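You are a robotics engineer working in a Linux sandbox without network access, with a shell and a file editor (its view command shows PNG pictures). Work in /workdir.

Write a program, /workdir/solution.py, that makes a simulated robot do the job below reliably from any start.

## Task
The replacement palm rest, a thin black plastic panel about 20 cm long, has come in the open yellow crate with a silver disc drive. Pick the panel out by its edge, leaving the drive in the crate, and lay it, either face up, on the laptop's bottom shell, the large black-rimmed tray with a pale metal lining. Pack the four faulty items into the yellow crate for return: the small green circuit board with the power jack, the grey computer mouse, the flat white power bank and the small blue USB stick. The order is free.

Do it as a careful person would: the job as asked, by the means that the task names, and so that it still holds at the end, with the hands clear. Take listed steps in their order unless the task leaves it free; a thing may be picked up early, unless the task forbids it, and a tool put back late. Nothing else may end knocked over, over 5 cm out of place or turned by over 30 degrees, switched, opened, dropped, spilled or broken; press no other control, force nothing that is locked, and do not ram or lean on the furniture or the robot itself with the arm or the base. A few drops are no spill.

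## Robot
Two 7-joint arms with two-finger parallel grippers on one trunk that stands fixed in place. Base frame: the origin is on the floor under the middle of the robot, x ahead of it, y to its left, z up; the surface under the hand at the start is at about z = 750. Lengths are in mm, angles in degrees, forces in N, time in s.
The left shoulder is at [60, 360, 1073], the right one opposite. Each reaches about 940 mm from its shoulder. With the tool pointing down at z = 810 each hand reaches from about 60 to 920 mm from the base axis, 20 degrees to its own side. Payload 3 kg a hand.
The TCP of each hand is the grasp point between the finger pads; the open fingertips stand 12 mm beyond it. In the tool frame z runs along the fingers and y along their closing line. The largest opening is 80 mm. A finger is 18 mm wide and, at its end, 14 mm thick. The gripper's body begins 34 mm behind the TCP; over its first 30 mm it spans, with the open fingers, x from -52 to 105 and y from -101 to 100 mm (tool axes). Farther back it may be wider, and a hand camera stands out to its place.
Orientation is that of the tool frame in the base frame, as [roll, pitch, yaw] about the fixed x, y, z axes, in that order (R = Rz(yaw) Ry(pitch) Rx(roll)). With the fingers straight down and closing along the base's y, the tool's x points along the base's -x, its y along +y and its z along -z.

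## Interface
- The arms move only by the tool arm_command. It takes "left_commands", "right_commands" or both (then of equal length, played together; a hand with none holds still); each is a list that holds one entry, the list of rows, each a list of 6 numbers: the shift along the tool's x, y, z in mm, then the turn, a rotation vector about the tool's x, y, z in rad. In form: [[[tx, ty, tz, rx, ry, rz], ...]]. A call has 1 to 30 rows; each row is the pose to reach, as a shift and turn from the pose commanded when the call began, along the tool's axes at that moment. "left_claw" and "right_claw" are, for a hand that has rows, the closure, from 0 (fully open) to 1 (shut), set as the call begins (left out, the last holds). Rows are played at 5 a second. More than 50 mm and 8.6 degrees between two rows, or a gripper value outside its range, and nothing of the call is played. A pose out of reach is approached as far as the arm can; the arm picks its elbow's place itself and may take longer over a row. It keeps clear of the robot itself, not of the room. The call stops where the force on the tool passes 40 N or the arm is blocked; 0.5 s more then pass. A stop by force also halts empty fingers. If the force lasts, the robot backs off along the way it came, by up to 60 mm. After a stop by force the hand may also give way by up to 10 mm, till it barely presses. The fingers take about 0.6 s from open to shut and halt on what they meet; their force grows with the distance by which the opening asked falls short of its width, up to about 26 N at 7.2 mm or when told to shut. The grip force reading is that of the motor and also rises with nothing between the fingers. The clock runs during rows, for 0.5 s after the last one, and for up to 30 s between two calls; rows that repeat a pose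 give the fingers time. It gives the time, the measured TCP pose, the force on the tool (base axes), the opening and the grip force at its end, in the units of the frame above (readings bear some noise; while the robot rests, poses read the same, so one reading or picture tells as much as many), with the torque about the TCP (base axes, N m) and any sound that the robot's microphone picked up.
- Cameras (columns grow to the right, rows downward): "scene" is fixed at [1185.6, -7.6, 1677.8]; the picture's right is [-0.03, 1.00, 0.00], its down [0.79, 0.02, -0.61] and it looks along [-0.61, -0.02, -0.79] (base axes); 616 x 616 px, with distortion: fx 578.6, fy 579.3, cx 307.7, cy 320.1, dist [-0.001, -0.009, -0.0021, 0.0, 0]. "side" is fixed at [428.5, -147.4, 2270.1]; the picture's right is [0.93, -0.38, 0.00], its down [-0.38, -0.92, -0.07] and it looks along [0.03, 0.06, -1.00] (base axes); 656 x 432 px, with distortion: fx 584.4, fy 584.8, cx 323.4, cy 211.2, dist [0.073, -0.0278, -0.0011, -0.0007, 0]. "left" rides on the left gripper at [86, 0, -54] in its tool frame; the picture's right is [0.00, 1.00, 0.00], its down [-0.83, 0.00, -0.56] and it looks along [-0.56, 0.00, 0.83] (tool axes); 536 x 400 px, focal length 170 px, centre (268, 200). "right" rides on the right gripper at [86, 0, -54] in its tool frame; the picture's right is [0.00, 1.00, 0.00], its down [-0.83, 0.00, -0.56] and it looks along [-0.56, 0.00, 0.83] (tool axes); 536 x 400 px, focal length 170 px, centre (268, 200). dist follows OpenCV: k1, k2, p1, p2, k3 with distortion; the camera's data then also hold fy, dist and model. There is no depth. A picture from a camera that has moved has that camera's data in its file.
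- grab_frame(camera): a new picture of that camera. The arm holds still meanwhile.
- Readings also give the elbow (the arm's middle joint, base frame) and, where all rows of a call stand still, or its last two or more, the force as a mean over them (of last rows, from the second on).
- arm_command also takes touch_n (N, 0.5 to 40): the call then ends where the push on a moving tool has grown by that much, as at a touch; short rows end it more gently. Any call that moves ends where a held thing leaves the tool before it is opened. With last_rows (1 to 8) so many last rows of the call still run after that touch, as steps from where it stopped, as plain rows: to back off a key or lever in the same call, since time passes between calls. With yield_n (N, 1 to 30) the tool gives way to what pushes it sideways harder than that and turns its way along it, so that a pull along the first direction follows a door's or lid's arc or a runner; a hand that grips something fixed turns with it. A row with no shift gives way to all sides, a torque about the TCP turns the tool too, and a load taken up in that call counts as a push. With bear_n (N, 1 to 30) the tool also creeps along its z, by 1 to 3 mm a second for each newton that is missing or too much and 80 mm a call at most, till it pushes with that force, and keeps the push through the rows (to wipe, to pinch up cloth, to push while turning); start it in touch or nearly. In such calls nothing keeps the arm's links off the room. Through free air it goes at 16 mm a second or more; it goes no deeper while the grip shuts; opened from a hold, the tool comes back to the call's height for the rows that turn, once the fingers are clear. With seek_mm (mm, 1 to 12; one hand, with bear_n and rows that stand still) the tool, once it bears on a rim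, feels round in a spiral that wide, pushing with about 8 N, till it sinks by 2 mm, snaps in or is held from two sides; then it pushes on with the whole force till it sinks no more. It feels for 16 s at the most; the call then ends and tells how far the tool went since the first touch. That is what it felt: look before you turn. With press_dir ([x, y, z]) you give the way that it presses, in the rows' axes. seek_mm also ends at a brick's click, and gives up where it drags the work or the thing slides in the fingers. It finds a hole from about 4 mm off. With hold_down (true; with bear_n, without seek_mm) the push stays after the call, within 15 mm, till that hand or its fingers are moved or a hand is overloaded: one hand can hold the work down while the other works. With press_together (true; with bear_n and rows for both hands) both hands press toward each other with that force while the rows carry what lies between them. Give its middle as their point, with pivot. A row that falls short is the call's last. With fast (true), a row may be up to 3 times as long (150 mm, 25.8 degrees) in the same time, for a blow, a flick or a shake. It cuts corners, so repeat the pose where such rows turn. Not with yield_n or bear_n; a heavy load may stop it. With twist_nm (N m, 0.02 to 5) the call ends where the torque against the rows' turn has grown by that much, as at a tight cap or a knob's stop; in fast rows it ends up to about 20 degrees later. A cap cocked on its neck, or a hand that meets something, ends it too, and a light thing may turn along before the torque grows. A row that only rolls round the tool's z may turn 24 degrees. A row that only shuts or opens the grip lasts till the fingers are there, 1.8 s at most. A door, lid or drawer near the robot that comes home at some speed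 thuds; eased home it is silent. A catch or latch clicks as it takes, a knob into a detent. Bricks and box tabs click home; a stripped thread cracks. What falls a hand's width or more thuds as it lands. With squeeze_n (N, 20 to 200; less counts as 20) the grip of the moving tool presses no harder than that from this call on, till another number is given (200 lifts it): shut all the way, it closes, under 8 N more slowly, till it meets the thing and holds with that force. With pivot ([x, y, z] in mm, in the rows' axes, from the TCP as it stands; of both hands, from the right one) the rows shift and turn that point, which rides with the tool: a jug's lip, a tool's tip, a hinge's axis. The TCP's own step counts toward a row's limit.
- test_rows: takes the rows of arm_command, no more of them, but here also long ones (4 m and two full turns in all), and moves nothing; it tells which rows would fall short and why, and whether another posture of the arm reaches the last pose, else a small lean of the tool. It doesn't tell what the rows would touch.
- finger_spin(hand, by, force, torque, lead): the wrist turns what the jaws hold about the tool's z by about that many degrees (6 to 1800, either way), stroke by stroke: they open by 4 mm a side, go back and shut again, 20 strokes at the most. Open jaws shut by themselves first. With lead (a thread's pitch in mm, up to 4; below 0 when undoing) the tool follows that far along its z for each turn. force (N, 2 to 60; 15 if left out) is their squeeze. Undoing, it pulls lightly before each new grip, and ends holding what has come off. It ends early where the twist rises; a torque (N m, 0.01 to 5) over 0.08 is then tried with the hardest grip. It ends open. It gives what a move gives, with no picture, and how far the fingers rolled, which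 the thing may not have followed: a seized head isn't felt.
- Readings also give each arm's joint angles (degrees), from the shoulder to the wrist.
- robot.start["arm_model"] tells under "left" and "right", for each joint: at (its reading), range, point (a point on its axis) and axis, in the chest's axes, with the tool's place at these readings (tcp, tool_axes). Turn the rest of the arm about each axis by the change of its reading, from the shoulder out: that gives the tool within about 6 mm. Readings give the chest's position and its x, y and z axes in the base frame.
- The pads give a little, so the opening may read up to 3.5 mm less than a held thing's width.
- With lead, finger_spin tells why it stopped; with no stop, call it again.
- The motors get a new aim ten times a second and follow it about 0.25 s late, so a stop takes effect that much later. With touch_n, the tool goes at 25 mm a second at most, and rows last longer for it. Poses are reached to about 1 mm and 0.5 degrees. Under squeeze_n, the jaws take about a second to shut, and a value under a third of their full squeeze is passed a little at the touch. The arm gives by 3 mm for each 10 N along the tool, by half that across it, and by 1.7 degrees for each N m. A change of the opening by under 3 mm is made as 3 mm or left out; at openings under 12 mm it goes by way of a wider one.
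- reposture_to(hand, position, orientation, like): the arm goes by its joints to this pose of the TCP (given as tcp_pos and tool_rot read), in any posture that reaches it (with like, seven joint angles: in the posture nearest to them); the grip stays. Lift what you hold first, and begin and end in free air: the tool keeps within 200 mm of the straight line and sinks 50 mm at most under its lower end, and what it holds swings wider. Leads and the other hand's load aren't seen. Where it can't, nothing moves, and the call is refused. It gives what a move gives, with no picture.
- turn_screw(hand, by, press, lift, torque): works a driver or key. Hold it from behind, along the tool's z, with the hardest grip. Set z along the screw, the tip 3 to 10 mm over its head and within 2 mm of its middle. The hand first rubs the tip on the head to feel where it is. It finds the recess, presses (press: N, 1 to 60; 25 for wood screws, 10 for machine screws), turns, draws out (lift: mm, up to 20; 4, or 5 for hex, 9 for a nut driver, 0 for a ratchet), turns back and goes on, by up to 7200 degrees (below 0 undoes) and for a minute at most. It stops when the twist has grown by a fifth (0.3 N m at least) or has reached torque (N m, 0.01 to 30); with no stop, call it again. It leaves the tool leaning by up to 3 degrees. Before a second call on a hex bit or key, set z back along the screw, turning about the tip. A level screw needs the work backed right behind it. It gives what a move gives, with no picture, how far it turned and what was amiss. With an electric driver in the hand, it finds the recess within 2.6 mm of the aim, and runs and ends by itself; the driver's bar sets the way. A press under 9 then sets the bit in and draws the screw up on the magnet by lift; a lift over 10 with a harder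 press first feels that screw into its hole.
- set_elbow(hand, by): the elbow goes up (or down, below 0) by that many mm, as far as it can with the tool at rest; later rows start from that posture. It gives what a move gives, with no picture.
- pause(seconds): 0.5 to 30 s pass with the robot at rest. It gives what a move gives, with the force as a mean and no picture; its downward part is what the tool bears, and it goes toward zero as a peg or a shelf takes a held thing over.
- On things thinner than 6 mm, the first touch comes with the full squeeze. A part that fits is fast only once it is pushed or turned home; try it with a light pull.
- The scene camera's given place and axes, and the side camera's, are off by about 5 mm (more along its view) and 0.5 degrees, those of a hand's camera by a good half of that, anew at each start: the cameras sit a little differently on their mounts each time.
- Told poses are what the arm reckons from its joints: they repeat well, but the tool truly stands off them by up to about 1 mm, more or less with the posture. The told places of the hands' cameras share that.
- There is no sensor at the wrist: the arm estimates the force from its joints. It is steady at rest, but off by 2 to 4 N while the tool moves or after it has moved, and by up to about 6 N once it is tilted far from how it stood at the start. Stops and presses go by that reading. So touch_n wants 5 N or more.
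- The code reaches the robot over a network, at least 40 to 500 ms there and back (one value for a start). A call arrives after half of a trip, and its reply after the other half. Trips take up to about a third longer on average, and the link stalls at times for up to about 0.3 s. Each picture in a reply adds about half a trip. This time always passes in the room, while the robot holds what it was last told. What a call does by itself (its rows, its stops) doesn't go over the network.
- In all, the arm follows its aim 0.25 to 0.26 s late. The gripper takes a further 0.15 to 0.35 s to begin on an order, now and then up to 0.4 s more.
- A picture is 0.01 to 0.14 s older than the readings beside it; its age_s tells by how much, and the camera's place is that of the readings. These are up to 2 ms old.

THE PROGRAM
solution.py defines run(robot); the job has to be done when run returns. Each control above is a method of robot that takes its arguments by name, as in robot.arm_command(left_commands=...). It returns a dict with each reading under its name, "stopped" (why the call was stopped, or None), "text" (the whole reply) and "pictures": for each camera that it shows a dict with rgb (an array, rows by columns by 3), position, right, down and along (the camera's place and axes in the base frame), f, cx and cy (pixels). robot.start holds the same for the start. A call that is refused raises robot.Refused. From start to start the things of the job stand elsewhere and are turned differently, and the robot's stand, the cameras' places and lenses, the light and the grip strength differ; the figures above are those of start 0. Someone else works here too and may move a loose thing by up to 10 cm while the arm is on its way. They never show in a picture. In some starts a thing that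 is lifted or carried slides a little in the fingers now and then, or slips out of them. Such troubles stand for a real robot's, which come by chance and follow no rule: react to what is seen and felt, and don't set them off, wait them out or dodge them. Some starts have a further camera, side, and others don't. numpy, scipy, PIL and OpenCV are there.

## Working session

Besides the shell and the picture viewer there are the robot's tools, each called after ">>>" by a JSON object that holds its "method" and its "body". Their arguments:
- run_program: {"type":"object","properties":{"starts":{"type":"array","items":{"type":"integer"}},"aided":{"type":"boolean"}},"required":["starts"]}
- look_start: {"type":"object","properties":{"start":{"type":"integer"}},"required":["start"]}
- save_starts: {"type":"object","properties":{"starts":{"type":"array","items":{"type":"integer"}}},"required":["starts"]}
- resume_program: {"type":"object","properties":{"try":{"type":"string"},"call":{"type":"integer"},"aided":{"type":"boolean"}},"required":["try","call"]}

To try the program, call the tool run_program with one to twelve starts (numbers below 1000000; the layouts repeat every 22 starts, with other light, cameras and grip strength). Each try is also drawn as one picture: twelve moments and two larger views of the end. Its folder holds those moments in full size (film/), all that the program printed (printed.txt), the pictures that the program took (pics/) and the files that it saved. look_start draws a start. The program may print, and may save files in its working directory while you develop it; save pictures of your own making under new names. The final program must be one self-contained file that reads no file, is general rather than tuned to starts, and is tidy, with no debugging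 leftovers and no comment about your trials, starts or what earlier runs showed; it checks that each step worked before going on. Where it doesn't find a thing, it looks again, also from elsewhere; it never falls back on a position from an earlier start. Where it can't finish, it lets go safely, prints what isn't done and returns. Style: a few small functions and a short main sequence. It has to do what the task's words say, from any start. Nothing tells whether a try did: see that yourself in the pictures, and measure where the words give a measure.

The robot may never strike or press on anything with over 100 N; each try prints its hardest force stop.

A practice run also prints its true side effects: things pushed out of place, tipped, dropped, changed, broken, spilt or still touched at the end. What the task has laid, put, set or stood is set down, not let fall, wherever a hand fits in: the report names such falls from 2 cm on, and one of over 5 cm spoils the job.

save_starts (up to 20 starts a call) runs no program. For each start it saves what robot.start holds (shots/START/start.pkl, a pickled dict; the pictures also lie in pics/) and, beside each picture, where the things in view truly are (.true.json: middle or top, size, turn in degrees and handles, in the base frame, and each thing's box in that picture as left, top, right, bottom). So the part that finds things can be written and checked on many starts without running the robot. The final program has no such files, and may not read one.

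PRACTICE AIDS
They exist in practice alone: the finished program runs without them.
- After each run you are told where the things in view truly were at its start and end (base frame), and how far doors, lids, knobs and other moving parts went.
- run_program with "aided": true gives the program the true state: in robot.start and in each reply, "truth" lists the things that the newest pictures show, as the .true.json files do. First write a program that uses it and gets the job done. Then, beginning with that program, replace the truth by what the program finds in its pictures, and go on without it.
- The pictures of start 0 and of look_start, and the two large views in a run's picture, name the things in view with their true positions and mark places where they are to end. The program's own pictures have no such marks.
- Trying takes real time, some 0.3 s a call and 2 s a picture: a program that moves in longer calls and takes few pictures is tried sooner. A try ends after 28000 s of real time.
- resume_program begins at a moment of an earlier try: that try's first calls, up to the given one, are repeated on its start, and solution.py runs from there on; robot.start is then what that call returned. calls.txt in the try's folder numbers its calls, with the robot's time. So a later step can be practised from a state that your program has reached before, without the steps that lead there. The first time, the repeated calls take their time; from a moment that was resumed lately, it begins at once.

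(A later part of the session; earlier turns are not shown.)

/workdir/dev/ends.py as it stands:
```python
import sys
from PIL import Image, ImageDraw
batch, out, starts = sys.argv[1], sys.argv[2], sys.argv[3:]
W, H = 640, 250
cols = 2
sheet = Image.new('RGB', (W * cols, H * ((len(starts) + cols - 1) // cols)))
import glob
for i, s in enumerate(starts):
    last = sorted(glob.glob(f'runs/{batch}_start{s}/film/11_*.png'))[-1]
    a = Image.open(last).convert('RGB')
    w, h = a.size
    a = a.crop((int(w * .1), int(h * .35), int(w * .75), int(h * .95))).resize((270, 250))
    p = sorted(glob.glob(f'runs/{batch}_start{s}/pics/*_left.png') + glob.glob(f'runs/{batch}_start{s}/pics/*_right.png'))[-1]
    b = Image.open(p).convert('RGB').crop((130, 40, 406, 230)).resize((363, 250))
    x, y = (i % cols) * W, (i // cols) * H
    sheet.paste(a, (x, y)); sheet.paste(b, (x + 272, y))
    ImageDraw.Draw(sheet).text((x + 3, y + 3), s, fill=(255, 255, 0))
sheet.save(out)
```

>>> {"method": "run_program", "body": {"starts": [291,292,293,294,295,296,297,298,299,300,301]}}

```text
start 291: the program ran to its end; ended at 384 s after 159 calls; force stops 0; side effects: none; picture: runs/084_start291/film.png
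truly, at the start (base frame, mm): palm rest middle [360.0, -50.0, 881.0], turned -180.0 degrees; laptop bottom shell middle [731.0, -17.0, 775.0], turned 90.0 degrees; power bank middle [375.0, 356.0, 758.0], turned 112.0 degrees; parts bin middle [406.0, -104.0, 812.0], turned 35.0 degrees; power jack board middle [295.0, 130.0, 757.0], turned 120.0 degrees; computer mouse middle [489.0, -402.0, 769.0], turned 143.0 degrees; usb stick middle [380.0, 269.0, 754.0], turned 168.0 degrees; disc drive middle [356.0, -58.0, 890.0], turned -173.0 degrees; disc drive tray middle [352.0, -69.0, 889.0], slid to 0.0 (shut 0.0, open 95.0); steel parts dish middle [630.0, 300.0, 759.0], turned 86.0 degrees; soldering iron cord middle [732.0, -277.0, 777.0]; tweezers leg middle [552.0, 253.0, 754.0], turned to -0.0 degrees (shut 0.0, open 6.0); tweezers middle [558.0, 256.0, 754.0], turned 90.0 degrees; small plastic cup middle [600.0, 480.0, 772.0], turned 90.0 degrees; laptop display middle [746.0, -31.0, 758.0], turned 90.0 degrees; modem card middle [778.0, 265.0, 754.0], turned 78.0 degrees
truly, at the end (base frame, mm): palm rest middle [735.0, -32.0, 786.0], turned -85.0 degrees; laptop bottom shell middle [731.0, -17.0, 775.0], turned 90.0 degrees; power bank middle [427.0, -129.0, 790.0], turned 126.0 degrees; parts bin middle [409.0, -104.0, 812.0], turned 36.0 degrees; power jack board middle [397.0, -151.0, 774.0], turned 31.0 degrees; computer mouse middle [418.0, -114.0, 817.0], turned 127.0 degrees; usb stick middle [420.0, -178.0, 771.0], turned -144.0 degrees
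truly, parts that move: disc drive tray slides from 0 (shut) to 95 (open) mm: 0 at the start, 0 to 0 on the way, 0 at the end; tweezers leg turns from 0 (shut) to 6 (open) degrees: -0 at the start, -0 to -0 on the way, -0 at the end; bit case lid turns from 0 (shut) to 180 (open) degrees: 180 at the start, 180 to 180 on the way, 180 at the end; bench socket switch turns from -14 (shut) to 14 (open) degrees: -14 at the start, -14 to -14 on the way, -14 at the end; fan rotor turns from 0 (shut) to 360 (open) degrees: 0 at the start, 0 to 0 on the way, 0 at the end; multimeter dial turns from 0 (shut) to 120 (open) degrees: 0 at the start, 0 to 0 on the way, 0 at the end
Setback: the left arm was stopped: stopped in row 4 (left hand): the held thing left the tool; the commanded pose is now the measured one

start 292: the program ran to its end; ended at 330 s after 145 calls; force stops 0; side effects: none; picture: runs/084_start292/film.png
truly, at the start (base frame, mm): palm rest middle [410.0, 0.0, 881.0], turned -180.0 degrees; laptop bottom shell middle [781.0, 33.0, 775.0], turned 90.0 degrees; power bank middle [541.0, 528.0, 758.0], turned -171.0 degrees; parts bin middle [454.0, 16.0, 812.0], turned -99.0 degrees; power jack board middle [387.0, 185.0, 757.0], turned 10.0 degrees; computer mouse middle [405.0, -365.0, 769.0], turned 15.0 degrees; usb stick middle [529.0, 174.0, 754.0], turned 112.0 degrees; disc drive tray middle [402.0, -19.0, 889.0], slid to 0.0 (shut 0.0, open 95.0); disc drive middle [406.0, -8.0, 890.0], turned -173.0 degrees; tweezers leg middle [602.0, 303.0, 754.0], turned to -0.0 degrees (shut 0.0, open 6.0); tweezers middle [608.0, 306.0, 754.0], turned 90.0 degrees; soldering iron cord middle [782.0, -227.0, 777.0]; soldering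 iron plug middle [665.0, -420.0, 807.0], turned 90.0 degrees; steel parts dish middle [680.0, 350.0, 759.0], turned 86.0 degrees; display hinge rail middle [841.0, -165.0, 754.0], turned 177.0 degrees
truly, at the end (base frame, mm): palm rest middle [780.0, 52.0, 788.0], turned -180.0 degrees; laptop bottom shell middle [781.0, 33.0, 775.0], turned 90.0 degrees; power bank middle [451.0, 8.0, 782.0], turned 172.0 degrees; parts bin middle [451.0, 8.0, 812.0], turned -98.0 degrees; power jack board middle [392.0, -24.0, 774.0], turned 82.0 degrees; computer mouse middle [451.0, 11.0, 809.0], turned -10.0 degrees; usb stick middle [396.0, 47.0, 771.0], turned 83.0 degrees
truly, parts that move: disc drive tray slides from 0 (shut) to 95 (open) mm: 0 at the start, 0 to 0 on the way, 0 at the end; tweezers leg turns from 0 (shut) to 6 (open) degrees: -0 at the start, -0 to -0 on the way, -0 at the end; bit case lid turns from 0 (shut) to 180 (open) degrees: 180 at the start, 180 to 180 on the way, 180 at the end; bench socket switch turns from -14 (shut) to 14 (open) degrees: -14 at the start, -14 to -14 on the way, -14 at the end; disc drive eject button slides from 0 (shut) to 2 (open) mm: -0 at the start, -0 to -0 on the way, -0 at the end; fan rotor turns from 0 (shut) to 360 (open) degrees: 0 at the start, 0 to 0 on the way, 0 at the end; hinge leaf turns from 0 (shut) to 175 (open) degrees: -0 at the start, -0 to -0 on the way, -0 at the end; multimeter dial turns from 0 (shut) to 120 (open) degrees: 0 at the start, 0 to 0 on the way, 0 at the end

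start 293: the program ran to its end; ended at 328 s after 144 calls; force stops 0; side effects: none; picture: runs/084_start293/film.png
truly, at the start (base frame, mm): palm rest middle [310.0, -50.0, 881.0], turned -180.0 degrees; laptop bottom shell middle [681.0, -17.0, 775.0], turned 90.0 degrees; power bank middle [296.0, 521.0, 757.0], turned -162.0 degrees; parts bin middle [298.0, -131.0, 812.0], turned -2.0 degrees; power jack board middle [411.0, 189.0, 757.0], turned -165.0 degrees; computer mouse middle [337.0, -522.0, 769.0], turned -149.0 degrees; usb stick middle [366.0, 271.0, 754.0], turned 40.0 degrees; soldering iron cord middle [682.0, -277.0, 777.0]; soldering iron plug middle [565.0, -470.0, 807.0], turned 90.0 degrees; disc drive tray middle [302.0, -69.0, 889.0], slid to 0.0 (shut 0.0, open 95.0); disc drive middle [306.0, -58.0, 890.0], turned -173.0 degrees; steel parts dish middle [580.0, 300.0, 759.0], turned 86.0 degrees; display hinge rail middle [741.0, -215.0, 754.0], turned 177.0 degrees; tweezers leg middle [502.0, 253.0, 754.0], turned to -0.0 degrees (shut 0.0, open 6.0); tweezers middle [508.0, 256.0, 754.0], turned 90.0 degrees; copper braid coil middle [793.0, -233.0, 752.0], turned 90.0 degrees
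truly, at the end (base frame, mm): palm rest middle [681.0, -4.0, 785.0], turned 92.0 degrees; laptop bottom shell middle [681.0, -17.0, 775.0], turned 90.0 degrees; power bank middle [297.0, -161.0, 790.0], turned 87.0 degrees; parts bin middle [298.0, -131.0, 812.0], turned -3.0 degrees; power jack board middle [276.0, -159.0, 774.0], turned -160.0 degrees; computer mouse middle [293.0, -141.0, 817.0], turned -87.0 degrees; usb stick middle [283.0, -196.0, 771.0], turned 3.0 degrees
truly, parts that move: disc drive tray slides from 0 (shut) to 95 (open) mm: 0 at the start, 0 to 0 on the way, 0 at the end; tweezers leg turns from 0 (shut) to 6 (open) degrees: -0 at the start, -0 to -0 on the way, -0 at the end; bit case lid turns from 0 (shut) to 180 (open) degrees: 180 at the start, 180 to 180 on the way, 180 at the end; bench socket switch turns from -14 (shut) to 14 (open) degrees: -14 at the start, -14 to -14 on the way, -14 at the end; fan rotor turns from 0 (shut) to 360 (open) degrees: 0 at the start, 0 to 0 on the way, 0 at the end; hinge leaf turns from 0 (shut) to 175 (open) degrees: -0 at the start, -0 to -0 on the way, -0 at the end; multimeter dial turns from 0 (shut) to 120 (open) degrees: 0 at the start, 0 to 0 on the way, 0 at the end; board holder jaw slides from 0 (shut) to 60 (open) mm: -0 at the start, -0 to -0 on the way, -0 at the end

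start 294: the program ran to its end; ended at 317 s after 143 calls; force stops 0; side effects: none; picture: runs/084_start294/film.png
truly, at the start (base frame, mm): palm rest middle [360.0, -50.0, 881.0], turned -180.0 degrees; laptop bottom shell middle [731.0, -17.0, 775.0], turned 90.0 degrees; power bank middle [468.0, 434.0, 758.0], turned -91.0 degrees; parts bin middle [400.0, -120.0, 812.0], turned 43.0 degrees; power jack board middle [387.0, 208.0, 757.0], turned 31.0 degrees; computer mouse middle [457.0, -330.0, 769.0], turned -86.0 degrees; usb stick middle [320.0, 95.0, 754.0], turned -139.0 degrees; disc drive tray middle [352.0, -69.0, 889.0], slid to 0.0 (shut 0.0, open 95.0); disc drive middle [356.0, -58.0, 890.0], turned -173.0 degrees; soldering iron cord middle [732.0, -277.0, 777.0]; tweezers leg middle [552.0, 253.0, 754.0], turned to -0.0 degrees (shut 0.0, open 6.0); tweezers middle [558.0, 256.0, 754.0], turned 90.0 degrees; soldering iron plug middle [615.0, -470.0, 807.0], turned 90.0 degrees; steel parts dish middle [630.0, 300.0, 759.0], turned 86.0 degrees
truly, at the end (base frame, mm): palm rest middle [732.0, -27.0, 786.0], turned -85.0 degrees; laptop bottom shell middle [731.0, -17.0, 775.0], turned 90.0 degrees; power bank middle [401.0, -120.0, 782.0], turned 133.0 degrees; parts bin middle [402.0, -120.0, 812.0], turned 43.0 degrees; power jack board middle [408.0, -179.0, 779.0], turned 30.0 degrees; computer mouse middle [400.0, -119.0, 809.0], turned -41.0 degrees; usb stick middle [421.0, -193.0, 771.0], turned -137.0 degrees
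truly, parts that move: disc drive tray slides from 0 (shut) to 95 (open) mm: 0 at the start, 0 to 0 on the way, 0 at the end; tweezers leg turns from 0 (shut) to 6 (open) degrees: -0 at the start, -0 to -0 on the way, -0 at the end; bit case lid turns from 0 (shut) to 180 (open) degrees: 180 at the start, 180 to 180 on the way, 180 at the end; bench socket switch turns from -14 (shut) to 14 (open) degrees: -14 at the start, -14 to -14 on the way, -14 at the end; fan rotor turns from 0 (shut) to 360 (open) degrees: 0 at the start, 0 to 0 on the way, 0 at the end; multimeter dial turns from 0 (shut) to 120 (open) degrees: 0 at the start, 0 to 0 on the way, 0 at the end; disc drive eject button slides from 0 (shut) to 2 (open) mm: -0 at the start, -0 to -0 on the way, -0 at the end

start 295: the program ran to its end; ended at 368 s after 151 calls; force stops 0; side effects: none; picture: runs/084_start295/film.png
truly, at the start (base frame, mm): palm rest middle [460.0, -50.0, 881.0], turned -180.0 degrees; laptop bottom shell middle [831.0, -17.0, 775.0], turned 90.0 degrees; power bank middle [441.0, 454.0, 757.0], turned -85.0 degrees; parts bin middle [445.0, -106.0, 812.0], turned -177.0 degrees; power jack board middle [398.0, 216.0, 757.0], turned -152.0 degrees; computer mouse middle [436.0, -336.0, 769.0], turned 24.0 degrees; usb stick middle [486.0, 163.0, 754.0], turned 20.0 degrees; disc drive eject button middle [477.0, -123.0, 890.0], slid to -0.0 (shut 0.0, open 2.0); disc drive tray middle [452.0, -69.0, 889.0], slid to 0.0 (shut 0.0, open 95.0); disc drive middle [456.0, -58.0, 890.0], turned -173.0 degrees; tweezers leg middle [652.0, 253.0, 754.0], turned to -0.0 degrees (shut 0.0, open 6.0); tweezers middle [658.0, 256.0, 754.0], turned 90.0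 degrees; steel parts dish middle [730.0, 300.0, 759.0], turned 86.0 degrees; soldering iron cord middle [832.0, -277.0, 777.0]; soldering iron plug middle [715.0, -470.0, 807.0], turned 90.0 degrees
truly, at the end (base frame, mm): palm rest middle [828.0, -28.0, 786.0], turned -89.0 degrees; laptop bottom shell middle [831.0, -17.0, 775.0], turned 90.0 degrees; power bank middle [445.0, -73.0, 794.0], turned -87.0 degrees; parts bin middle [446.0, -101.0, 812.0], turned -177.0 degrees; power jack board middle [410.0, -50.0, 784.0], turned -175.0 degrees; computer mouse middle [446.0, -140.0, 786.0], turned 93.0 degrees; usb stick middle [424.0, -61.0, 771.0], turned 2.0 degrees
truly, parts that move: disc drive eject button slides from 0 (shut) to 2 (open) mm: -0 at the start, -0 to -0 on the way, -0 at the end; disc drive tray slides from 0 (shut) to 95 (open) mm: 0 at the start, 0 to 0 on the way, 0 at the end; tweezers leg turns from 0 (shut) to 6 (open) degrees: -0 at the start, -0 to -0 on the way, -0 at the end; fan rotor turns from 0 (shut) to 360 (open) degrees: 0 at the start, 0 to 0 on the way, 0 at the end; bit case lid turns from 0 (shut) to 180 (open) degrees: 180 at the start, 180 to 180 on the way, 180 at the end; multimeter dial turns from 0 (shut) to 120 (open) degrees: 0 at the start, 0 to 0 on the way, 0 at the end; bench socket switch turns from -14 (shut) to 14 (open) degrees: -14 at the start, -14 to -14 on the way, -14 at the end

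start 296: the program ran to its end; ended at 386 s after 171 calls; force stops 0; side effects: none; picture: runs/084_start296/film.png
truly, at the start (base frame, mm): palm rest middle [468.0, -41.0, 839.0], turned -164.0 degrees; laptop bottom shell middle [831.0, -17.0, 775.0], turned 90.0 degrees; power bank middle [478.0, 343.0, 758.0], turned 97.0 degrees; parts bin middle [548.0, 52.0, 812.0], turned -178.0 degrees; power jack board middle [403.0, 183.0, 757.0], turned 170.0 degrees; computer mouse middle [469.0, -404.0, 769.0], turned -47.0 degrees; usb stick middle [503.0, 220.0, 754.0], turned 63.0 degrees; tweezers leg middle [652.0, 253.0, 754.0], turned to -0.0 degrees (shut 0.0, open 6.0); tweezers middle [658.0, 256.0, 754.0], turned 90.0 degrees; steel parts dish middle [730.0, 300.0, 759.0], turned 86.0 degrees; small plastic cup middle [700.0, 480.0, 772.0], turned 90.0 degrees; modem card middle [878.0, 265.0, 754.0], turned 78.0 degrees; foam swab middle [718.0, 534.0, 753.0], turned 1.0 degrees; laptop speaker middle [883.0, 224.0, 756.0], turned 105.0 degrees; disc drive tray middle [397.0, -91.0, 755.0], slid to 0.0 (shut 0.0, open 95.0); disc drive middle [398.0, -80.0, 756.0], turned -162.0 degrees
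truly, at the end (base frame, mm): palm rest middle [828.0, -2.0, 785.0], turned 89.0 degrees; laptop bottom shell middle [831.0, -17.0, 775.0], turned 90.0 degrees; power bank middle [555.0, 51.0, 772.0], turned 94.0 degrees; parts bin middle [555.0, 53.0, 812.0], turned -176.0 degrees; power jack board middle [517.0, 112.0, 770.0], turned -172.0 degrees; computer mouse middle [560.0, 52.0, 799.0], turned -88.0 degrees; usb stick middle [525.0, 118.0, 758.0], turned 12.0 degrees
truly, parts that move: tweezers leg turns from 0 (shut) to 6 (open) degrees: -0 at the start, -0 to -0 on the way, -0 at the end; disc drive tray slides from 0 (shut) to 95 (open) mm: 0 at the start, 0 to 0 on the way, 0 at the end; bit case lid turns from 0 (shut) to 180 (open) degrees: 180 at the start, 180 to 180 on the way, 180 at the end; fan rotor turns from 0 (shut) to 360 (open) degrees: 0 at the start, 0 to 0 on the way, 0 at the end; hinge leaf turns from 0 (shut) to 175 (open) degrees: -0 at the start, -0 to -0 on the way, -0 at the end; multimeter dial turns from 0 (shut) to 120 (open) degrees: 0 at the start, 0 to 0 on the way, 0 at the end; bench socket switch turns from -14 (shut) to 14 (open) degrees: -14 at the start, -14 to -14 on the way, -14 at the end; disc drive eject button slides from 0 (shut) to 2 (open) mm: -0 at the start, -0 to -0 on the way, -0 at the end
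The drive is not seen lying in the crate; it is left where it is.
Setback: the circuit board has moved

start 297: the program ran to its end; ended at 335 s after 153 calls; force stops 0; side effects: none; picture: runs/084_start297/film.png
truly, at the start (base frame, mm): palm rest middle [311.0, -37.0, 841.0], turned -179.0 degrees; laptop bottom shell middle [681.0, 33.0, 775.0], turned 90.0 degrees; power bank middle [395.0, 302.0, 758.0], turned -87.0 degrees; parts bin middle [326.0, -76.0, 812.0], turned -89.0 degrees; power jack board middle [256.0, 160.0, 757.0], turned 19.0 degrees; computer mouse middle [285.0, -367.0, 769.0], turned -69.0 degrees; usb stick middle [340.0, 164.0, 754.0], turned -71.0 degrees; soldering iron cord middle [682.0, -227.0, 777.0]; tweezers leg middle [502.0, 303.0, 754.0], turned to -0.0 degrees (shut 0.0, open 6.0); tweezers middle [508.0, 306.0, 754.0], turned 90.0 degrees; steel parts dish middle [580.0, 350.0, 759.0], turned 86.0 degrees; display hinge rail middle [741.0, -165.0, 754.0], turned 177.0 degrees; copper braid coil middle [793.0, -183.0, 752.0], turned 90.0 degrees; soldering iron plug middle [565.0, -420.0, 807.0], turned 90.0 degrees; card reader board middle [812.0, -223.0, 751.0], turned 90.0 degrees; small plastic cup middle [550.0, 530.0, 772.0], turned 90.0 degrees
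truly, at the end (base frame, mm): palm rest middle [680.0, 51.0, 785.0], turned 1.0 degrees; laptop bottom shell middle [681.0, 33.0, 775.0], turned 90.0 degrees; power bank middle [329.0, -76.0, 782.0], turned -179.0 degrees; parts bin middle [326.0, -76.0, 812.0], turned -89.0 degrees; power jack board middle [273.0, -112.0, 774.0], turned 92.0 degrees; computer mouse middle [328.0, -71.0, 809.0], turned 0.0 degrees; usb stick middle [267.0, -51.0, 771.0], turned -91.0 degrees
truly, parts that move: tweezers leg turns from 0 (shut) to 6 (open) degrees: -0 at the start, -0 to -0 on the way, -0 at the end; bit case lid turns from 0 (shut) to 180 (open) degrees: 180 at the start, 180 to 180 on the way, 180 at the end; fan rotor turns from 0 (shut) to 360 (open) degrees: 0 at the start, 0 to 0 on the way, 0 at the end; disc drive tray slides from 0 (shut) to 95 (open) mm: 0 at the start, 0 to 0 on the way, 0 at the end; bench socket switch turns from -14 (shut) to 14 (open) degrees: -14 at the start, -14 to -14 on the way, -14 at the end; hinge leaf turns from 0 (shut) to 175 (open) degrees: -0 at the start, -0 to -0 on the way, -0 at the end

start 298: the program ran to its end; ended at 385 s after 147 calls; force stops 0; side effects: none; picture: runs/084_start298/film.png
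truly, at the start (base frame, mm): palm rest middle [414.0, -26.0, 847.0], turned -175.0 degrees; laptop bottom shell middle [781.0, 33.0, 775.0], turned 90.0 degrees; power bank middle [428.0, 360.0, 758.0], turned -136.0 degrees; parts bin middle [425.0, -75.0, 812.0], turned 95.0 degrees; power jack board middle [550.0, 156.0, 757.0], turned 173.0 degrees; computer mouse middle [489.0, -406.0, 769.0], turned -154.0 degrees; usb stick middle [501.0, 229.0, 754.0], turned 142.0 degrees; tweezers leg middle [602.0, 303.0, 754.0], turned to -0.0 degrees (shut 0.0, open 6.0); tweezers middle [608.0, 306.0, 754.0], turned 90.0 degrees; soldering iron plug middle [665.0, -420.0, 807.0], turned 90.0 degrees; steel parts dish middle [680.0, 350.0, 759.0], turned 86.0 degrees; small plastic cup middle [650.0, 530.0, 772.0], turned 90.0 degrees; soldering iron cord middle [782.0, -227.0, 777.0]; disc drive middle [414.0, -53.0, 816.0], turned -175.0 degrees; disc drive tray middle [410.0, -57.0, 806.0], slid to 0.0 (shut 0.0, open 95.0); foam swab middle [668.0, 584.0, 753.0], turned 1.0 degrees
truly, at the end (base frame, mm): palm rest middle [779.0, 45.0, 784.0], turned 175.0 degrees; laptop bottom shell middle [781.0, 33.0, 775.0], turned 90.0 degrees; power bank middle [442.0, -72.0, 790.0], turned -175.0 degrees; parts bin middle [426.0, -73.0, 812.0], turned 95.0 degrees; power jack board middle [460.0, -39.0, 774.0], turned 85.0 degrees; computer mouse middle [421.0, -72.0, 815.0], turned 9.0 degrees; usb stick middle [494.0, -56.0, 758.0], turned 96.0 degrees
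truly, parts that move: tweezers leg turns from 0 (shut) to 6 (open) degrees: -0 at the start, -0 to -0 on the way, -0 at the end; disc drive tray slides from 0 (shut) to 95 (open) mm: 0 at the start, 0 to 0 on the way, 0 at the end; bit case lid turns from 0 (shut) to 180 (open) degrees: 180 at the start, 180 to 180 on the way, 180 at the end; bench socket switch turns from -14 (shut) to 14 (open) degrees: -14 at the start, -14 to -14 on the way, -14 at the end; fan rotor turns from 0 (shut) to 360 (open) degrees: 0 at the start, 0 to 0 on the way, 0 at the end; hinge leaf turns from 0 (shut) to 175 (open) degrees: -0 at the start, -0 to -0 on the way, -0 at the end

start 299: the program ran to its end; ended at 348 s after 146 calls; force stops 0; side effects: none; picture: runs/084_start299/film.png
truly, at the start (base frame, mm): palm rest middle [360.0, -50.0, 881.0], turned 180.0 degrees; laptop bottom shell middle [731.0, -17.0, 775.0], turned 90.0 degrees; power bank middle [442.0, 369.0, 758.0], turned 77.0 degrees; parts bin middle [380.0, -6.0, 812.0], turned 118.0 degrees; power jack board middle [305.0, 261.0, 757.0], turned -90.0 degrees; computer mouse middle [413.0, -518.0, 769.0], turned -95.0 degrees; usb stick middle [484.0, 212.0, 754.0], turned 171.0 degrees; soldering iron cord middle [732.0, -277.0, 777.0]; disc drive middle [356.0, -58.0, 890.0], turned -173.0 degrees; disc drive tray middle [352.0, -69.0, 889.0], slid to 0.0 (shut 0.0, open 95.0); steel parts dish middle [630.0, 300.0, 759.0], turned 86.0 degrees; tweezers leg middle [552.0, 253.0, 754.0], turned to -0.0 degrees (shut 0.0, open 6.0); tweezers middle [558.0, 256.0, 754.0], turned 90.0 degrees; soldering iron plug middle [615.0, -470.0, 807.0], turned 90.0 degrees; small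 plastic cup middle [600.0, 480.0, 772.0], turned 90.0 degrees
truly, at the end (base frame, mm): palm rest middle [730.0, 2.0, 785.0], turned -179.0 degrees; laptop bottom shell middle [731.0, -17.0, 775.0], turned 90.0 degrees; power bank middle [382.0, -9.0, 785.0], turned 28.0 degrees; parts bin middle [384.0, -8.0, 812.0], turned 118.0 degrees; power jack board middle [449.0, -8.0, 770.0], turned 24.0 degrees; computer mouse middle [383.0, -15.0, 812.0], turned 30.0 degrees; usb stick middle [404.0, 42.0, 771.0], turned 127.0 degrees
truly, parts that move: disc drive tray slides from 0 (shut) to 95 (open) mm: 0 at the start, 0 to 0 on the way, 0 at the end; tweezers leg turns from 0 (shut) to 6 (open) degrees: -0 at the start, -0 to -0 on the way, -0 at the end; bit case lid turns from 0 (shut) to 180 (open) degrees: 180 at the start, 180 to 180 on the way, 180 at the end; bench socket switch turns from -14 (shut) to 14 (open) degrees: -14 at the start, -14 to -14 on the way, -14 at the end; fan rotor turns from 0 (shut) to 360 (open) degrees: 0 at the start, 0 to 0 on the way, 0 at the end; hinge leaf turns from 0 (shut) to 175 (open) degrees: -0 at the start, -0 to -0 on the way, -0 at the end; multimeter dial turns from 0 (shut) to 120 (open) degrees: 0 at the start, 0 to 0 on the way, 0 at the end; board holder jaw slides from 0 (shut) to 60 (open) mm: -0 at the start, -0 to -0 on the way, -0 at the end

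start 300: the program ran to its end; ended at 410 s after 175 calls; force stops 0; side effects: none; picture: runs/084_start300/film.png
truly, at the start (base frame, mm): palm rest middle [410.0, 0.0, 881.0], turned -180.0 degrees; laptop bottom shell middle [781.0, 33.0, 775.0], turned 90.0 degrees; power bank middle [448.0, 549.0, 757.0], turned 44.0 degrees; parts bin middle [446.0, -38.0, 812.0], turned 124.0 degrees; power jack board middle [536.0, 293.0, 757.0], turned -14.0 degrees; computer mouse middle [380.0, -364.0, 769.0], turned -21.0 degrees; usb stick middle [461.0, 204.0, 754.0], turned 92.0 degrees; tweezers leg middle [602.0, 303.0, 754.0], turned to -0.0 degrees (shut 0.0, open 6.0); tweezers middle [608.0, 306.0, 754.0], turned 90.0 degrees; disc drive middle [406.0, -8.0, 890.0], turned -173.0 degrees; disc drive tray middle [402.0, -19.0, 889.0], slid to 0.0 (shut 0.0, open 95.0); soldering iron cord middle [782.0, -227.0, 777.0]; steel parts dish middle [680.0, 350.0, 759.0], turned 86.0 degrees
truly, at the end (base frame, mm): palm rest middle [784.0, 33.0, 782.0], turned 88.0 degrees; laptop bottom shell middle [781.0, 33.0, 775.0], turned 90.0 degrees; power bank middle [466.0, -21.0, 793.0], turned 34.0 degrees; parts bin middle [446.0, -35.0, 812.0], turned 124.0 degrees; power jack board middle [457.0, 13.0, 778.0], turned -56.0 degrees; computer mouse middle [440.0, -34.0, 815.0], turned 36.0 degrees; usb stick middle [477.0, 29.0, 771.0], turned 125.0 degrees
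truly, parts that move: tweezers leg turns from 0 (shut) to 6 (open) degrees: -0 at the start, -0 to -0 on the way, -0 at the end; disc drive tray slides from 0 (shut) to 95 (open) mm: 0 at the start, 0 to 0 on the way, 0 at the end; bit case lid turns from 0 (shut) to 180 (open) degrees: 180 at the start, 180 to 180 on the way, 180 at the end; bench socket switch turns from -14 (shut) to 14 (open) degrees: -14 at the start, -14 to -14 on the way, -14 at the end; disc drive eject button slides from 0 (shut) to 2 (open) mm: -0 at the start, -0 to -0 on the way, -0 at the end; fan rotor turns from 0 (shut) to 360 (open) degrees: 0 at the start, 0 to 0 on the way, 0 at the end; multimeter dial turns from 0 (shut) to 120 (open) degrees: 0 at the start, 0 to 0 on the way, 0 at the end
Setback: the left arm was stopped: stopped in row 9 (left hand): the held thing left the tool; the commanded pose is now the measured one
Setback: the left arm was stopped: stopped in row 5 (left hand): the held thing left the tool; the commanded pose is now the measured one

start 301: the program ran to its end; ended at 558 s after 265 calls; force stops 0; side effects: none; picture: runs/084_start301/film.png
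truly, at the start (base frame, mm): palm rest middle [332.0, -98.0, 832.0], turned 179.0 degrees; laptop bottom shell middle [731.0, -67.0, 775.0], turned 90.0 degrees; power bank middle [334.0, 444.0, 757.0], turned -39.0 degrees; parts bin middle [435.0, -191.0, 812.0], turned 179.0 degrees; power jack board middle [356.0, 270.0, 757.0], turned 132.0 degrees; computer mouse middle [442.0, -394.0, 769.0], turned -55.0 degrees; usb stick middle [478.0, 86.0, 754.0], turned -5.0 degrees; disc drive middle [309.0, -109.0, 809.0], turned 179.0 degrees; disc drive tray middle [307.0, -120.0, 804.0], slid to 0.0 (shut 0.0, open 95.0); tweezers leg middle [552.0, 203.0, 754.0], turned to -0.0 degrees (shut 0.0, open 6.0); tweezers middle [558.0, 206.0, 754.0], turned 90.0 degrees; steel parts dish middle [630.0, 250.0, 759.0], turned 86.0 degrees; laptop display middle [746.0, -81.0, 758.0], turned 90.0 degrees; soldering iron cord middle [732.0, -327.0, 777.0]; small plastic cup middle [600.0, 430.0, 772.0], turned 90.0 degrees; display hinge rail middle [790.0, -265.0, 754.0], turned 177.0 degrees
truly, at the end (base frame, mm): palm rest middle [732.0, -75.0, 786.0], turned -88.0 degrees; laptop bottom shell middle [731.0, -67.0, 775.0], turned 90.0 degrees; power bank middle [429.0, -193.0, 773.0], turned -91.0 degrees; parts bin middle [429.0, -190.0, 812.0], turned 179.0 degrees; power jack board middle [396.0, -130.0, 761.0], turned 179.0 degrees; computer mouse middle [425.0, -190.0, 800.0], turned 82.0 degrees; usb stick middle [446.0, -121.0, 763.0], turned -59.0 degrees
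truly, parts that move: disc drive tray slides from 0 (shut) to 95 (open) mm: 0 at the start, 0 to 0 on the way, 0 at the end; tweezers leg turns from 0 (shut) to 6 (open) degrees: -0 at the start, -0 to -0 on the way, -0 at the end; multimeter dial turns from 0 (shut) to 120 (open) degrees: 0 at the start, 0 to 0 on the way, 0 at the end; bit case lid turns from 0 (shut) to 180 (open) degrees: 180 at the start, 180 to 180 on the way, 180 at the end; bench socket switch turns from -14 (shut) to 14 (open) degrees: -14 at the start, -14 to -14 on the way, -14 at the end; fan rotor turns from 0 (shut) to 360 (open) degrees: 0 at the start, 0 to 0 on the way, 0 at the end; disc drive eject button slides from 0 (shut) to 2 (open) mm: -0 at the start, -0 to -0 on the way, -0 at the end
The drive is not seen lying in the crate; it is left where it is.
Setback: the USB stick has moved
Setback: the right arm was stopped: stopped in row 9 (right hand): the held thing left the tool; the commanded pose is now the measured one
Setback: the right arm was stopped: stopped in row 16 (right hand): the held thing left the tool; the commanded pose is now the measured one
```

```bash
cd /workdir; python3 dev/ends.py 084 v/e84.png 291 292 293 294 295 296 297 298 299 300 301; for s in 291 300 301; do echo == $s; grep -n -i "left the tool\|thud\|sound" runs/084_start$s/calls.txt | head; done; head -20 runs/084_start301/calls.txt
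```

```text
== 291
== 300
== 301
1 1.8 s arm_command
2 5.0 s arm_command
3 6.8 s arm_command
4 7.0 s grab_frame
5 9.3 s arm_command
6 9.4 s grab_frame
7 10.5 s arm_command
8 12.6 s arm_command
9 12.7 s grab_frame
10 14.6 s arm_command
11 18.2 s arm_command
12 20.6 s arm_command
13 20.7 s grab_frame
14 23.1 s arm_command
15 23.2 s grab_frame
16 24.3 s arm_command
17 26.3 s arm_command
18 26.6 s grab_frame
19 34.2 s arm_command
20 34.3 s grab_frame
```

View /workdir/v/e84.png

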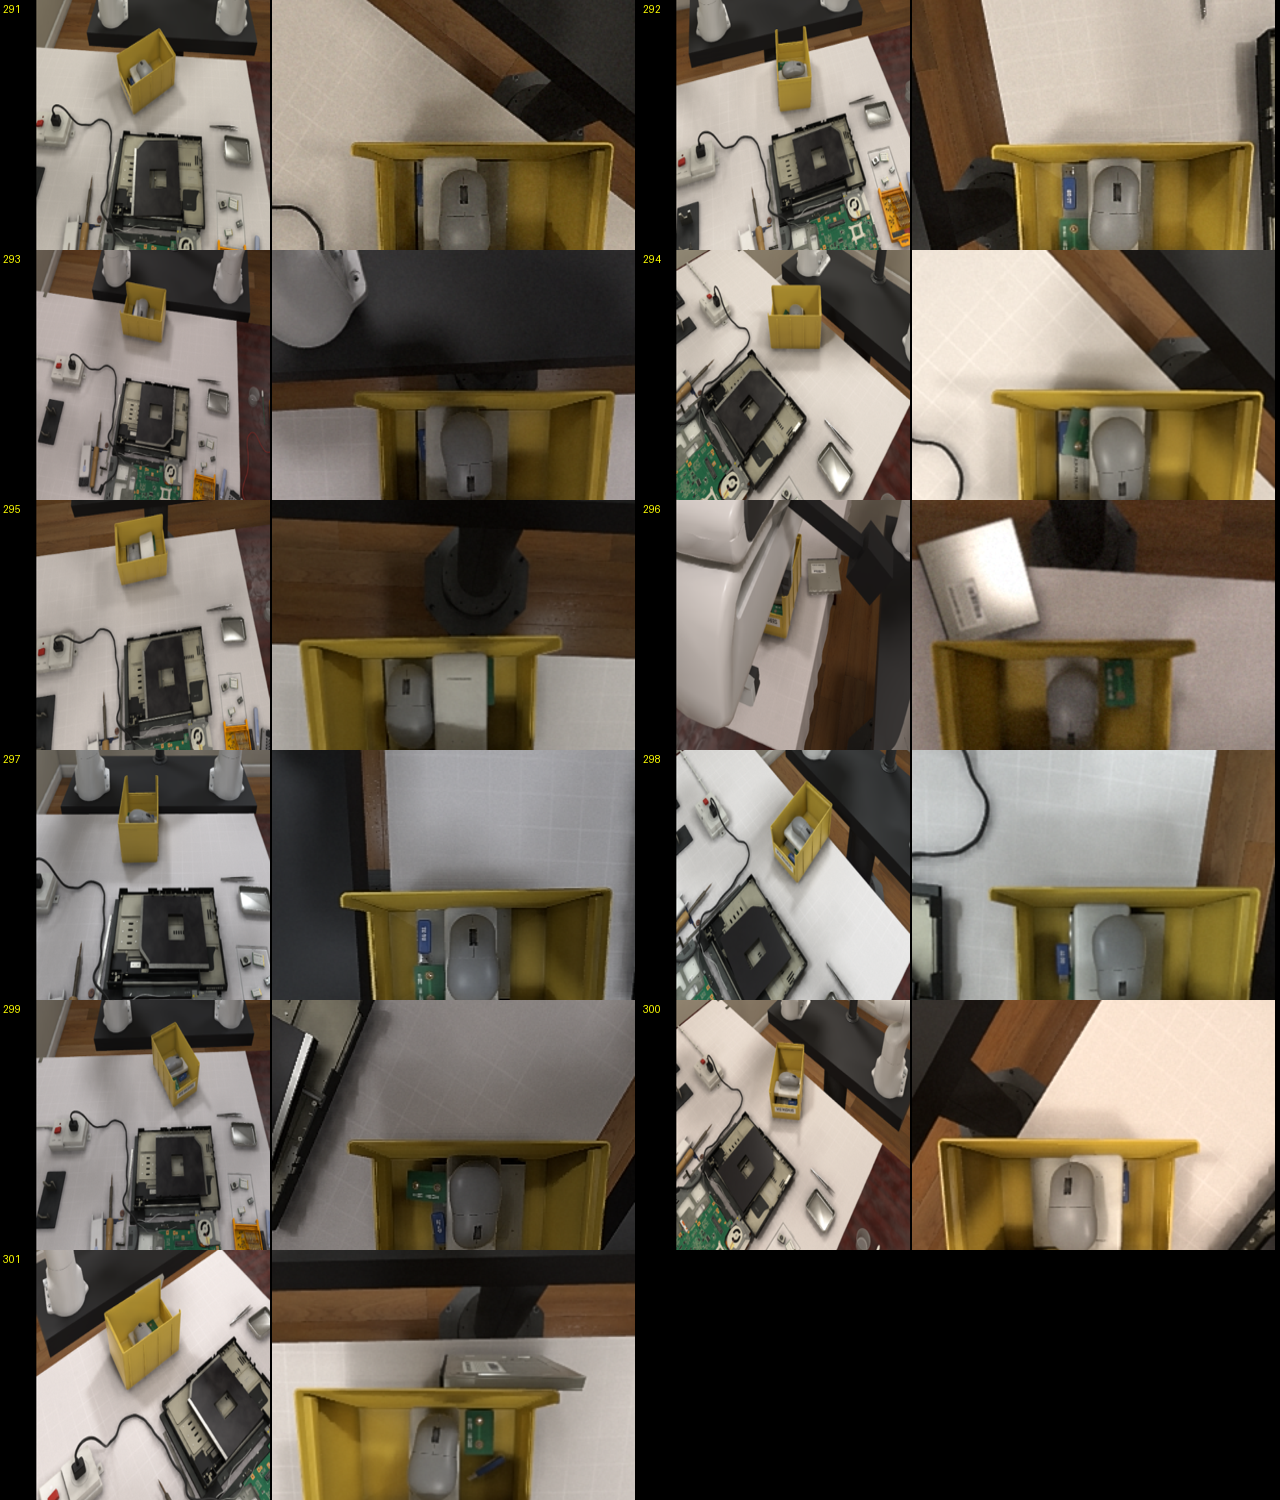

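```bash
cd /workdir; ls dev; ls *.md notes* 2>/dev/null; grep -l -i "drive" dev/x_*.py; cat src/h_main.py
```

```text
d.py
ds.py
e1.py
e2.py
ends.py
env.py
expA.py
expB.py
fits.pkl
hook.py
lg
lib0.py
mkrep.py
mont.py
mounts.pkl
n_shift.py
off.py
off2.py
pn
rv.py
slides.py
slips.py
slips2.py
t1.py
t10.py
t11.py
t12.py
t13.py
t14.py
t15.py
t16.py
t17.py
t18.py
t19.py
t2.py
t20.py
t21.py
t22.py
t23.py
t24.py
t25.py
t26.py
t27.py
t28.py
t3.py
t30.py
t31.py
t32.py
t4.py
t40.py
t41.py
t42.py
t43.py
t44.py
t45.py
t46.py
t5.py
t50.py
t51.py
t52.py
t53.py
t54.py
t6.py
t6.txt
t60.py
t61.py
t7.py
t70.py
t71.py
t72.py
t73.py
t74.py
t75.py
t76.py
t77.py
t8.py
t9.py
tab.py
track.py
vis.py
x_after.py
x_drive.py
x_drop.py
x_hold.py
x_jam.py
x_jam2.py
x_jam3.py
x_jam4.py
x_noop.py
x_noop2.py
x_prop.py
x_ramp.py
x_relay.py
x_rep.py
x_rows.py
x_slow.py
x_stand.py
x_step.py
x_take.py
dev/x_drive.py
dev/x_jam.py
dev/x_jam2.py
dev/x_jam3.py
dev/x_jam4.py
dev/x_noop.py
dev/x_noop2.py
dev/x_prop.py
dev/x_ramp.py
dev/x_rep.py
dev/x_slow.py
dev/x_step.py
dev/x_take.py

# ---------------------------------------------------------------- looking for things

def survey(arms, scene):
    """Look the bench over, calibrating the hand cameras on the way, and note where things seem to be."""
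    views = []
    for arm in arms:
        pictures = [arm.robot.start['pictures'][arm.name]]
        for x, y, distance, elevation, azimuth in ((450, 330, 450, 84, 0), (720, 120, 400, 62, -15), (450, 40, 420, 76, -30)):
            aim(arm, [x, arm.side * y, TABLE], distance, elevation, arm.side * azimuth)
            pictures.append(arm.picture())
        arm.mount = camera_mount(pictures)
        views += [View(picture, arm.mount) for picture in pictures[1:]]
    scene.crate, support = find_crate(views)
    if support < 4:
        raise Setback('the crate is not to be seen')
    for shape in (SHELL, *ITEMS):
        plane, span = (shift(780, 0, TABLE), (220, 250)) if shape is SHELL else (shift(480, 0, TABLE), (300, 680))
        place, score = find_shape(views, shape, plane, span, scene.outside)
        if score > 0.8 * shape.sure:
            scene.places[shape] = place
    place, score = find_shape(views, DRIVE, scene.crate, (260, 300), lambda points: scene.outside(points) & (points[..., 0] < 560))
    if score > 1.7 * DRIVE.sure:
        scene.places[DRIVE] = place


def look(arm, target, distance, elevation, azimuth, shade=1):
    """A list with the view of the target from about there, or an empty one if the arm can't get there."""
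    try:
        aim(arm, target, distance, elevation, azimuth)
        return [arm.view(shade)]
    except Setback:
        if arm.state['stopped']:
            raise
        return []


def locate_crate(arms, scene):
    """Find the crate from several sides, and from others if need be; gives the views."""
    for aside in (0, 25, -25):
        views = [view for arm in arms for distance, elevation, azimuth in ((320, 66, 10), (320, 80, -50), (340, 56, -95))
                 for view in look(arm, apply(scene.crate, 100 * Z), distance, elevation, arm.side * azimuth + aside)]
        crate, support = find_crate(views) if len(views) > 1 else (None, 0)
        if support > 8:
            scene.crate = crate
            return views
    raise Setback('the crate is not to be seen')


def check_crate(arm, scene):
    """Make sure from above that the crate is still in its place; gives the move that corrects that place."""
    crate, support = fit_crate([arm.view()], scene.crate)
    if support > 8 and np.all(abs(offset(scene.crate, crate)) < [10, 12, 1, 1, 1, 4]):
        return blend(scene.crate, crate, 2)[0] @ inv(scene.crate)
    if arm.doubt < 2:
        raise Setback('the crate has moved')
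    return np.eye(4)


def upper_face(panel):
    return panel @ (shift(z=PANEL_THICK) if panel[2, 2] > 0 else spin(X, 180))


def face_views(arms, panel, aside):
    """Views of the panel's upper face, one from either side."""
    face = upper_face(panel)
    azimuth = np.degrees(np.arctan2(-face[1, 2], -face[0, 2]))
    return [view for arm in arms for view in look(arm, face[:3, 3], 280, 58, azimuth - aside * arm.side)]


def drive_on(views, panel):
    place, score = find_shape(views, DRIVE, upper_face(panel), (50, 50), angles=range(0, 90, 3))
    return place if score > DRIVE.sure else None


def locate_panel(arms, scene):
    """Find the panel on, in or at the crate, and the drive on it; tells whether the panel is there."""
    views = locate_crate(arms[::-1], scene)
    panel, support = find_panel(views, scene.crate)
    if abs(panel[2, 2]) < 0.99:
        views += face_views(arms, panel, 20)
        panel, support = find_panel(views, scene.crate)
    if support < 22 or gap_to_crate(scene.crate, panel[None])[0] > 22:
        return False
    scene.panel, scene.drive = panel, drive_on(views, panel)
    if scene.drive is None and DRIVE not in scene.places and not scene.panel_taken:
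        scene.drive = drive_on(face_views(arms, panel, 45) or views, panel)
    return True


def search(arms, scene, shape, spot):
    """Look at one spot of the bench for a flat thing; gives its likeliest place there, the score and its shape."""
    views = look(arms[int(spot[1] < scene.crate[1, 3])], [*spot, TABLE], 250 + shape.length / 2, 76, 0)
    limit = scene.places[SHELL][0, 3] - 30 if shape in ITEMS and SHELL in scene.places else np.inf
    if not views:
        return None, 0, shape
    return find_lying(views, shape, shift(*spot, TABLE), (200, 200), lambda points: scene.outside(points) & (points[..., 0] < limit))


def locate(arms, scene, shape, expected, looks=9):
    """Look for a flat thing where it was or is expected, and then at ever farther spots; gives the shape it is found in, if any."""
    for lie in (shape, ON_ITS_SIDE.get(shape)):
        expected = scene.places.pop(lie, expected)
    spots = grid([420, 680], [-450, -150, 150, 450]).reshape(-1, 2)
    for spot in [expected[:2, 3], *spots[np.argsort(norm(spots - expected[:2, 3], axis=1))]][:looks]:
        place, score, lie = search(arms, scene, shape, spot)
        if score > 0.6 * shape.sure and norm(place[:2, 3] - spot) > (100 if lie is shape and score > 1.3 * shape.sure else 30):
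            place, score, lie = search(arms, scene, shape, place[:2, 3])
        if score > shape.sure:
            scene.places[lie] = place
            return lie
    return None


def locate_fallen_panel(arms, scene, spot):
    """Find just how the panel lies or stands near a spot outside the crate; tells whether it is there."""
    arm = min(arms, key=lambda arm: arm.pose[2, 3])
    views = [view for elevation, azimuth in ((80, 0), (62, -55), (62, 55)) for view in look(arm, spot, 300, elevation, azimuth)]
    panel, support = find_fallen_panel(views, scene.crate, spot[:2]) if len(views) > 1 else (None, 0)
    if support < 35 or scene.in_crate(panel[:3, 3]):
        return False
    scene.panel, scene.drive = panel, None
    return True


def locate_lying_panel(arms, scene, looks):
    """Look for the panel on the shell, then on the bench; unless it lies well, find just how it lies. Tells whether it was seen."""
    if not locate(arms, scene, PALM_REST, scene.places[SHELL], looks):
        return False
    scene.panel, scene.drive = scene.places.pop(PALM_REST), None
    return scene.panel_is_laid() or locate_fallen_panel(arms, scene, scene.panel[:3, 3])


def seek_panel(arms, scene):
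    """Look for the panel wherever it may be by now, the likeliest places first; tells whether it was seen."""
    if not scene.panel_taken:
        return locate_panel(arms, scene) or locate_lying_panel(arms, scene, 9)
    halfway = (scene.crate[:3, 3] + scene.places[SHELL][:3, 3]) / 2 + 60 * Z
    return (locate_lying_panel(arms, scene, 2) or locate_panel(arms, scene)
            or locate_fallen_panel(arms, scene, halfway) or locate_lying_panel(arms, scene, 9))


def see_packed(arms, scene, shape):
    """Look into the crate for a thing, from a second side if need be, and note where it lies; tells whether it is there."""
    arm = min(arms, key=lambda arm: arm.pose[2, 3])
    for azimuth in (np.degrees(np.arctan2(-arm.pose[1, 0], -arm.pose[0, 0])), 0):
        views = look(arm, apply(scene.crate, [0, -25, 20]), 290, 82, azimuth, CRATE_SHADE)
        finds = [find_lying(views, shape, scene.crate @ shift(z=level), (50, 100)) for level in (4, 20, 40) if views]
        place, score, lie = max(finds, key=lambda find: find[1], default=(None, 0, shape))
        if score > 0.85 * shape.sure:
            place = inv(scene.crate) @ place
            place[2, 3] = level_under(place[:3, 3], scene.packed.values())
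            scene.packed[shape] = lie.solid(place)
            return True
    return False


# ---------------------------------------------------------------- the job

def fetch_panel(arms, scene):
    """Take the panel to the shell, after making the drive safe if it leans on the panel outside the crate."""
    outside, lying = scene.outside(scene.panel[:3, 3]), abs(scene.panel[2, 2]) > 0.8
    if outside and lying and scene.drive is None:
        with contextlib.suppress(NoWay):
            return shift_panel(arms, scene)
    if outside and not lying and scene.drive is not None and not scene.beside:
        with contextlib.suppress(NoWay):
            prop_drive(arms, scene)
        if not locate_panel(arms, scene):
            raise Setback('the panel is not to be seen')
    arm, grip = take_panel(arms, scene)
    lay_panel(arm, scene, grip)


def move_panel(arms, scene):
    """Get the panel onto the shell, from wherever it is by now."""
    if SHELL not in scene.places and not locate(arms, scene, SHELL, shift(300) @ scene.crate):
        raise Setback('the shell is not to be seen')
    if not seek_panel(arms, scene):
        raise Setback('the panel is not to be seen')
    if not scene.panel_is_laid():
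        fetch_panel(arms, scene)
        if not (locate_lying_panel(arms, scene, 1) and scene.panel_is_laid()):
            raise Setback('the panel is not seen lying well on the shell')


def check_drive(arms, scene):
    locate_crate([arms[int(scene.crate[1, 3] < 0)]], scene)
    if not see_packed(arms, scene, DRIVE):
        print('The drive is not seen lying in the crate; it is left where it is.')


def pack(arms, scene, shape):
    """Get a thing into the crate; it may be there already, if it has slipped out over it."""
    if arms[0].doubt:
        locate_crate([min(arms, key=lambda arm: arm.pose[2, 3])], scene)
    if lie := locate(arms, scene, shape, scene.crate):
        try:
            arm, path = pick(arms, scene, lie)
        except NoWay:
            drag(arms, scene, lie)
            raise Setback(f'the {shape.name} had to be drawn into the open first')
        stow(arm, scene, lie, path)
    if not see_packed(arms, scene, shape):
        raise Setback(f'the {shape.name} is not seen in the crate')


def attempt(job, arms, *details):
    """Try a job several times, with ever more variety in the choice of ways; tells whether it was done."""
    doubts = [0, 1, 1, 1, 8, 16, 24]
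    for _ in range(14):
        for arm in arms:
            arm.doubt = doubts[0]
        try:
            job(arms, *details)
            return True
        except Setback as setback:
            print(f'Setback: {setback}')
            doubts = doubts if isinstance(setback, Slip) else doubts[1:]
        for arm in arms:
            with contextlib.suppress(Setback):
                arm.let_go()
        if not doubts:
            break
    return False


def run(robot):
    arms, scene = [Arm(robot, 'left'), Arm(robot, 'right')], Scene()
    arms[0].other, arms[1].other = arms[::-1]
    if not attempt(survey, arms, scene):
        print('Not done: anything, as the crate was not found.')
        return
    if not attempt(move_panel, arms, scene):
        print('Not done: laying the panel on the shell.')
    attempt(check_drive, arms, scene)
    for shape in ITEMS:
        if not attempt(pack, arms, scene, shape):
            print(f'Not done: packing the {shape.name}.')
    for arm in arms:
        with contextlib.suppress(Setback):
            arm.park()
```

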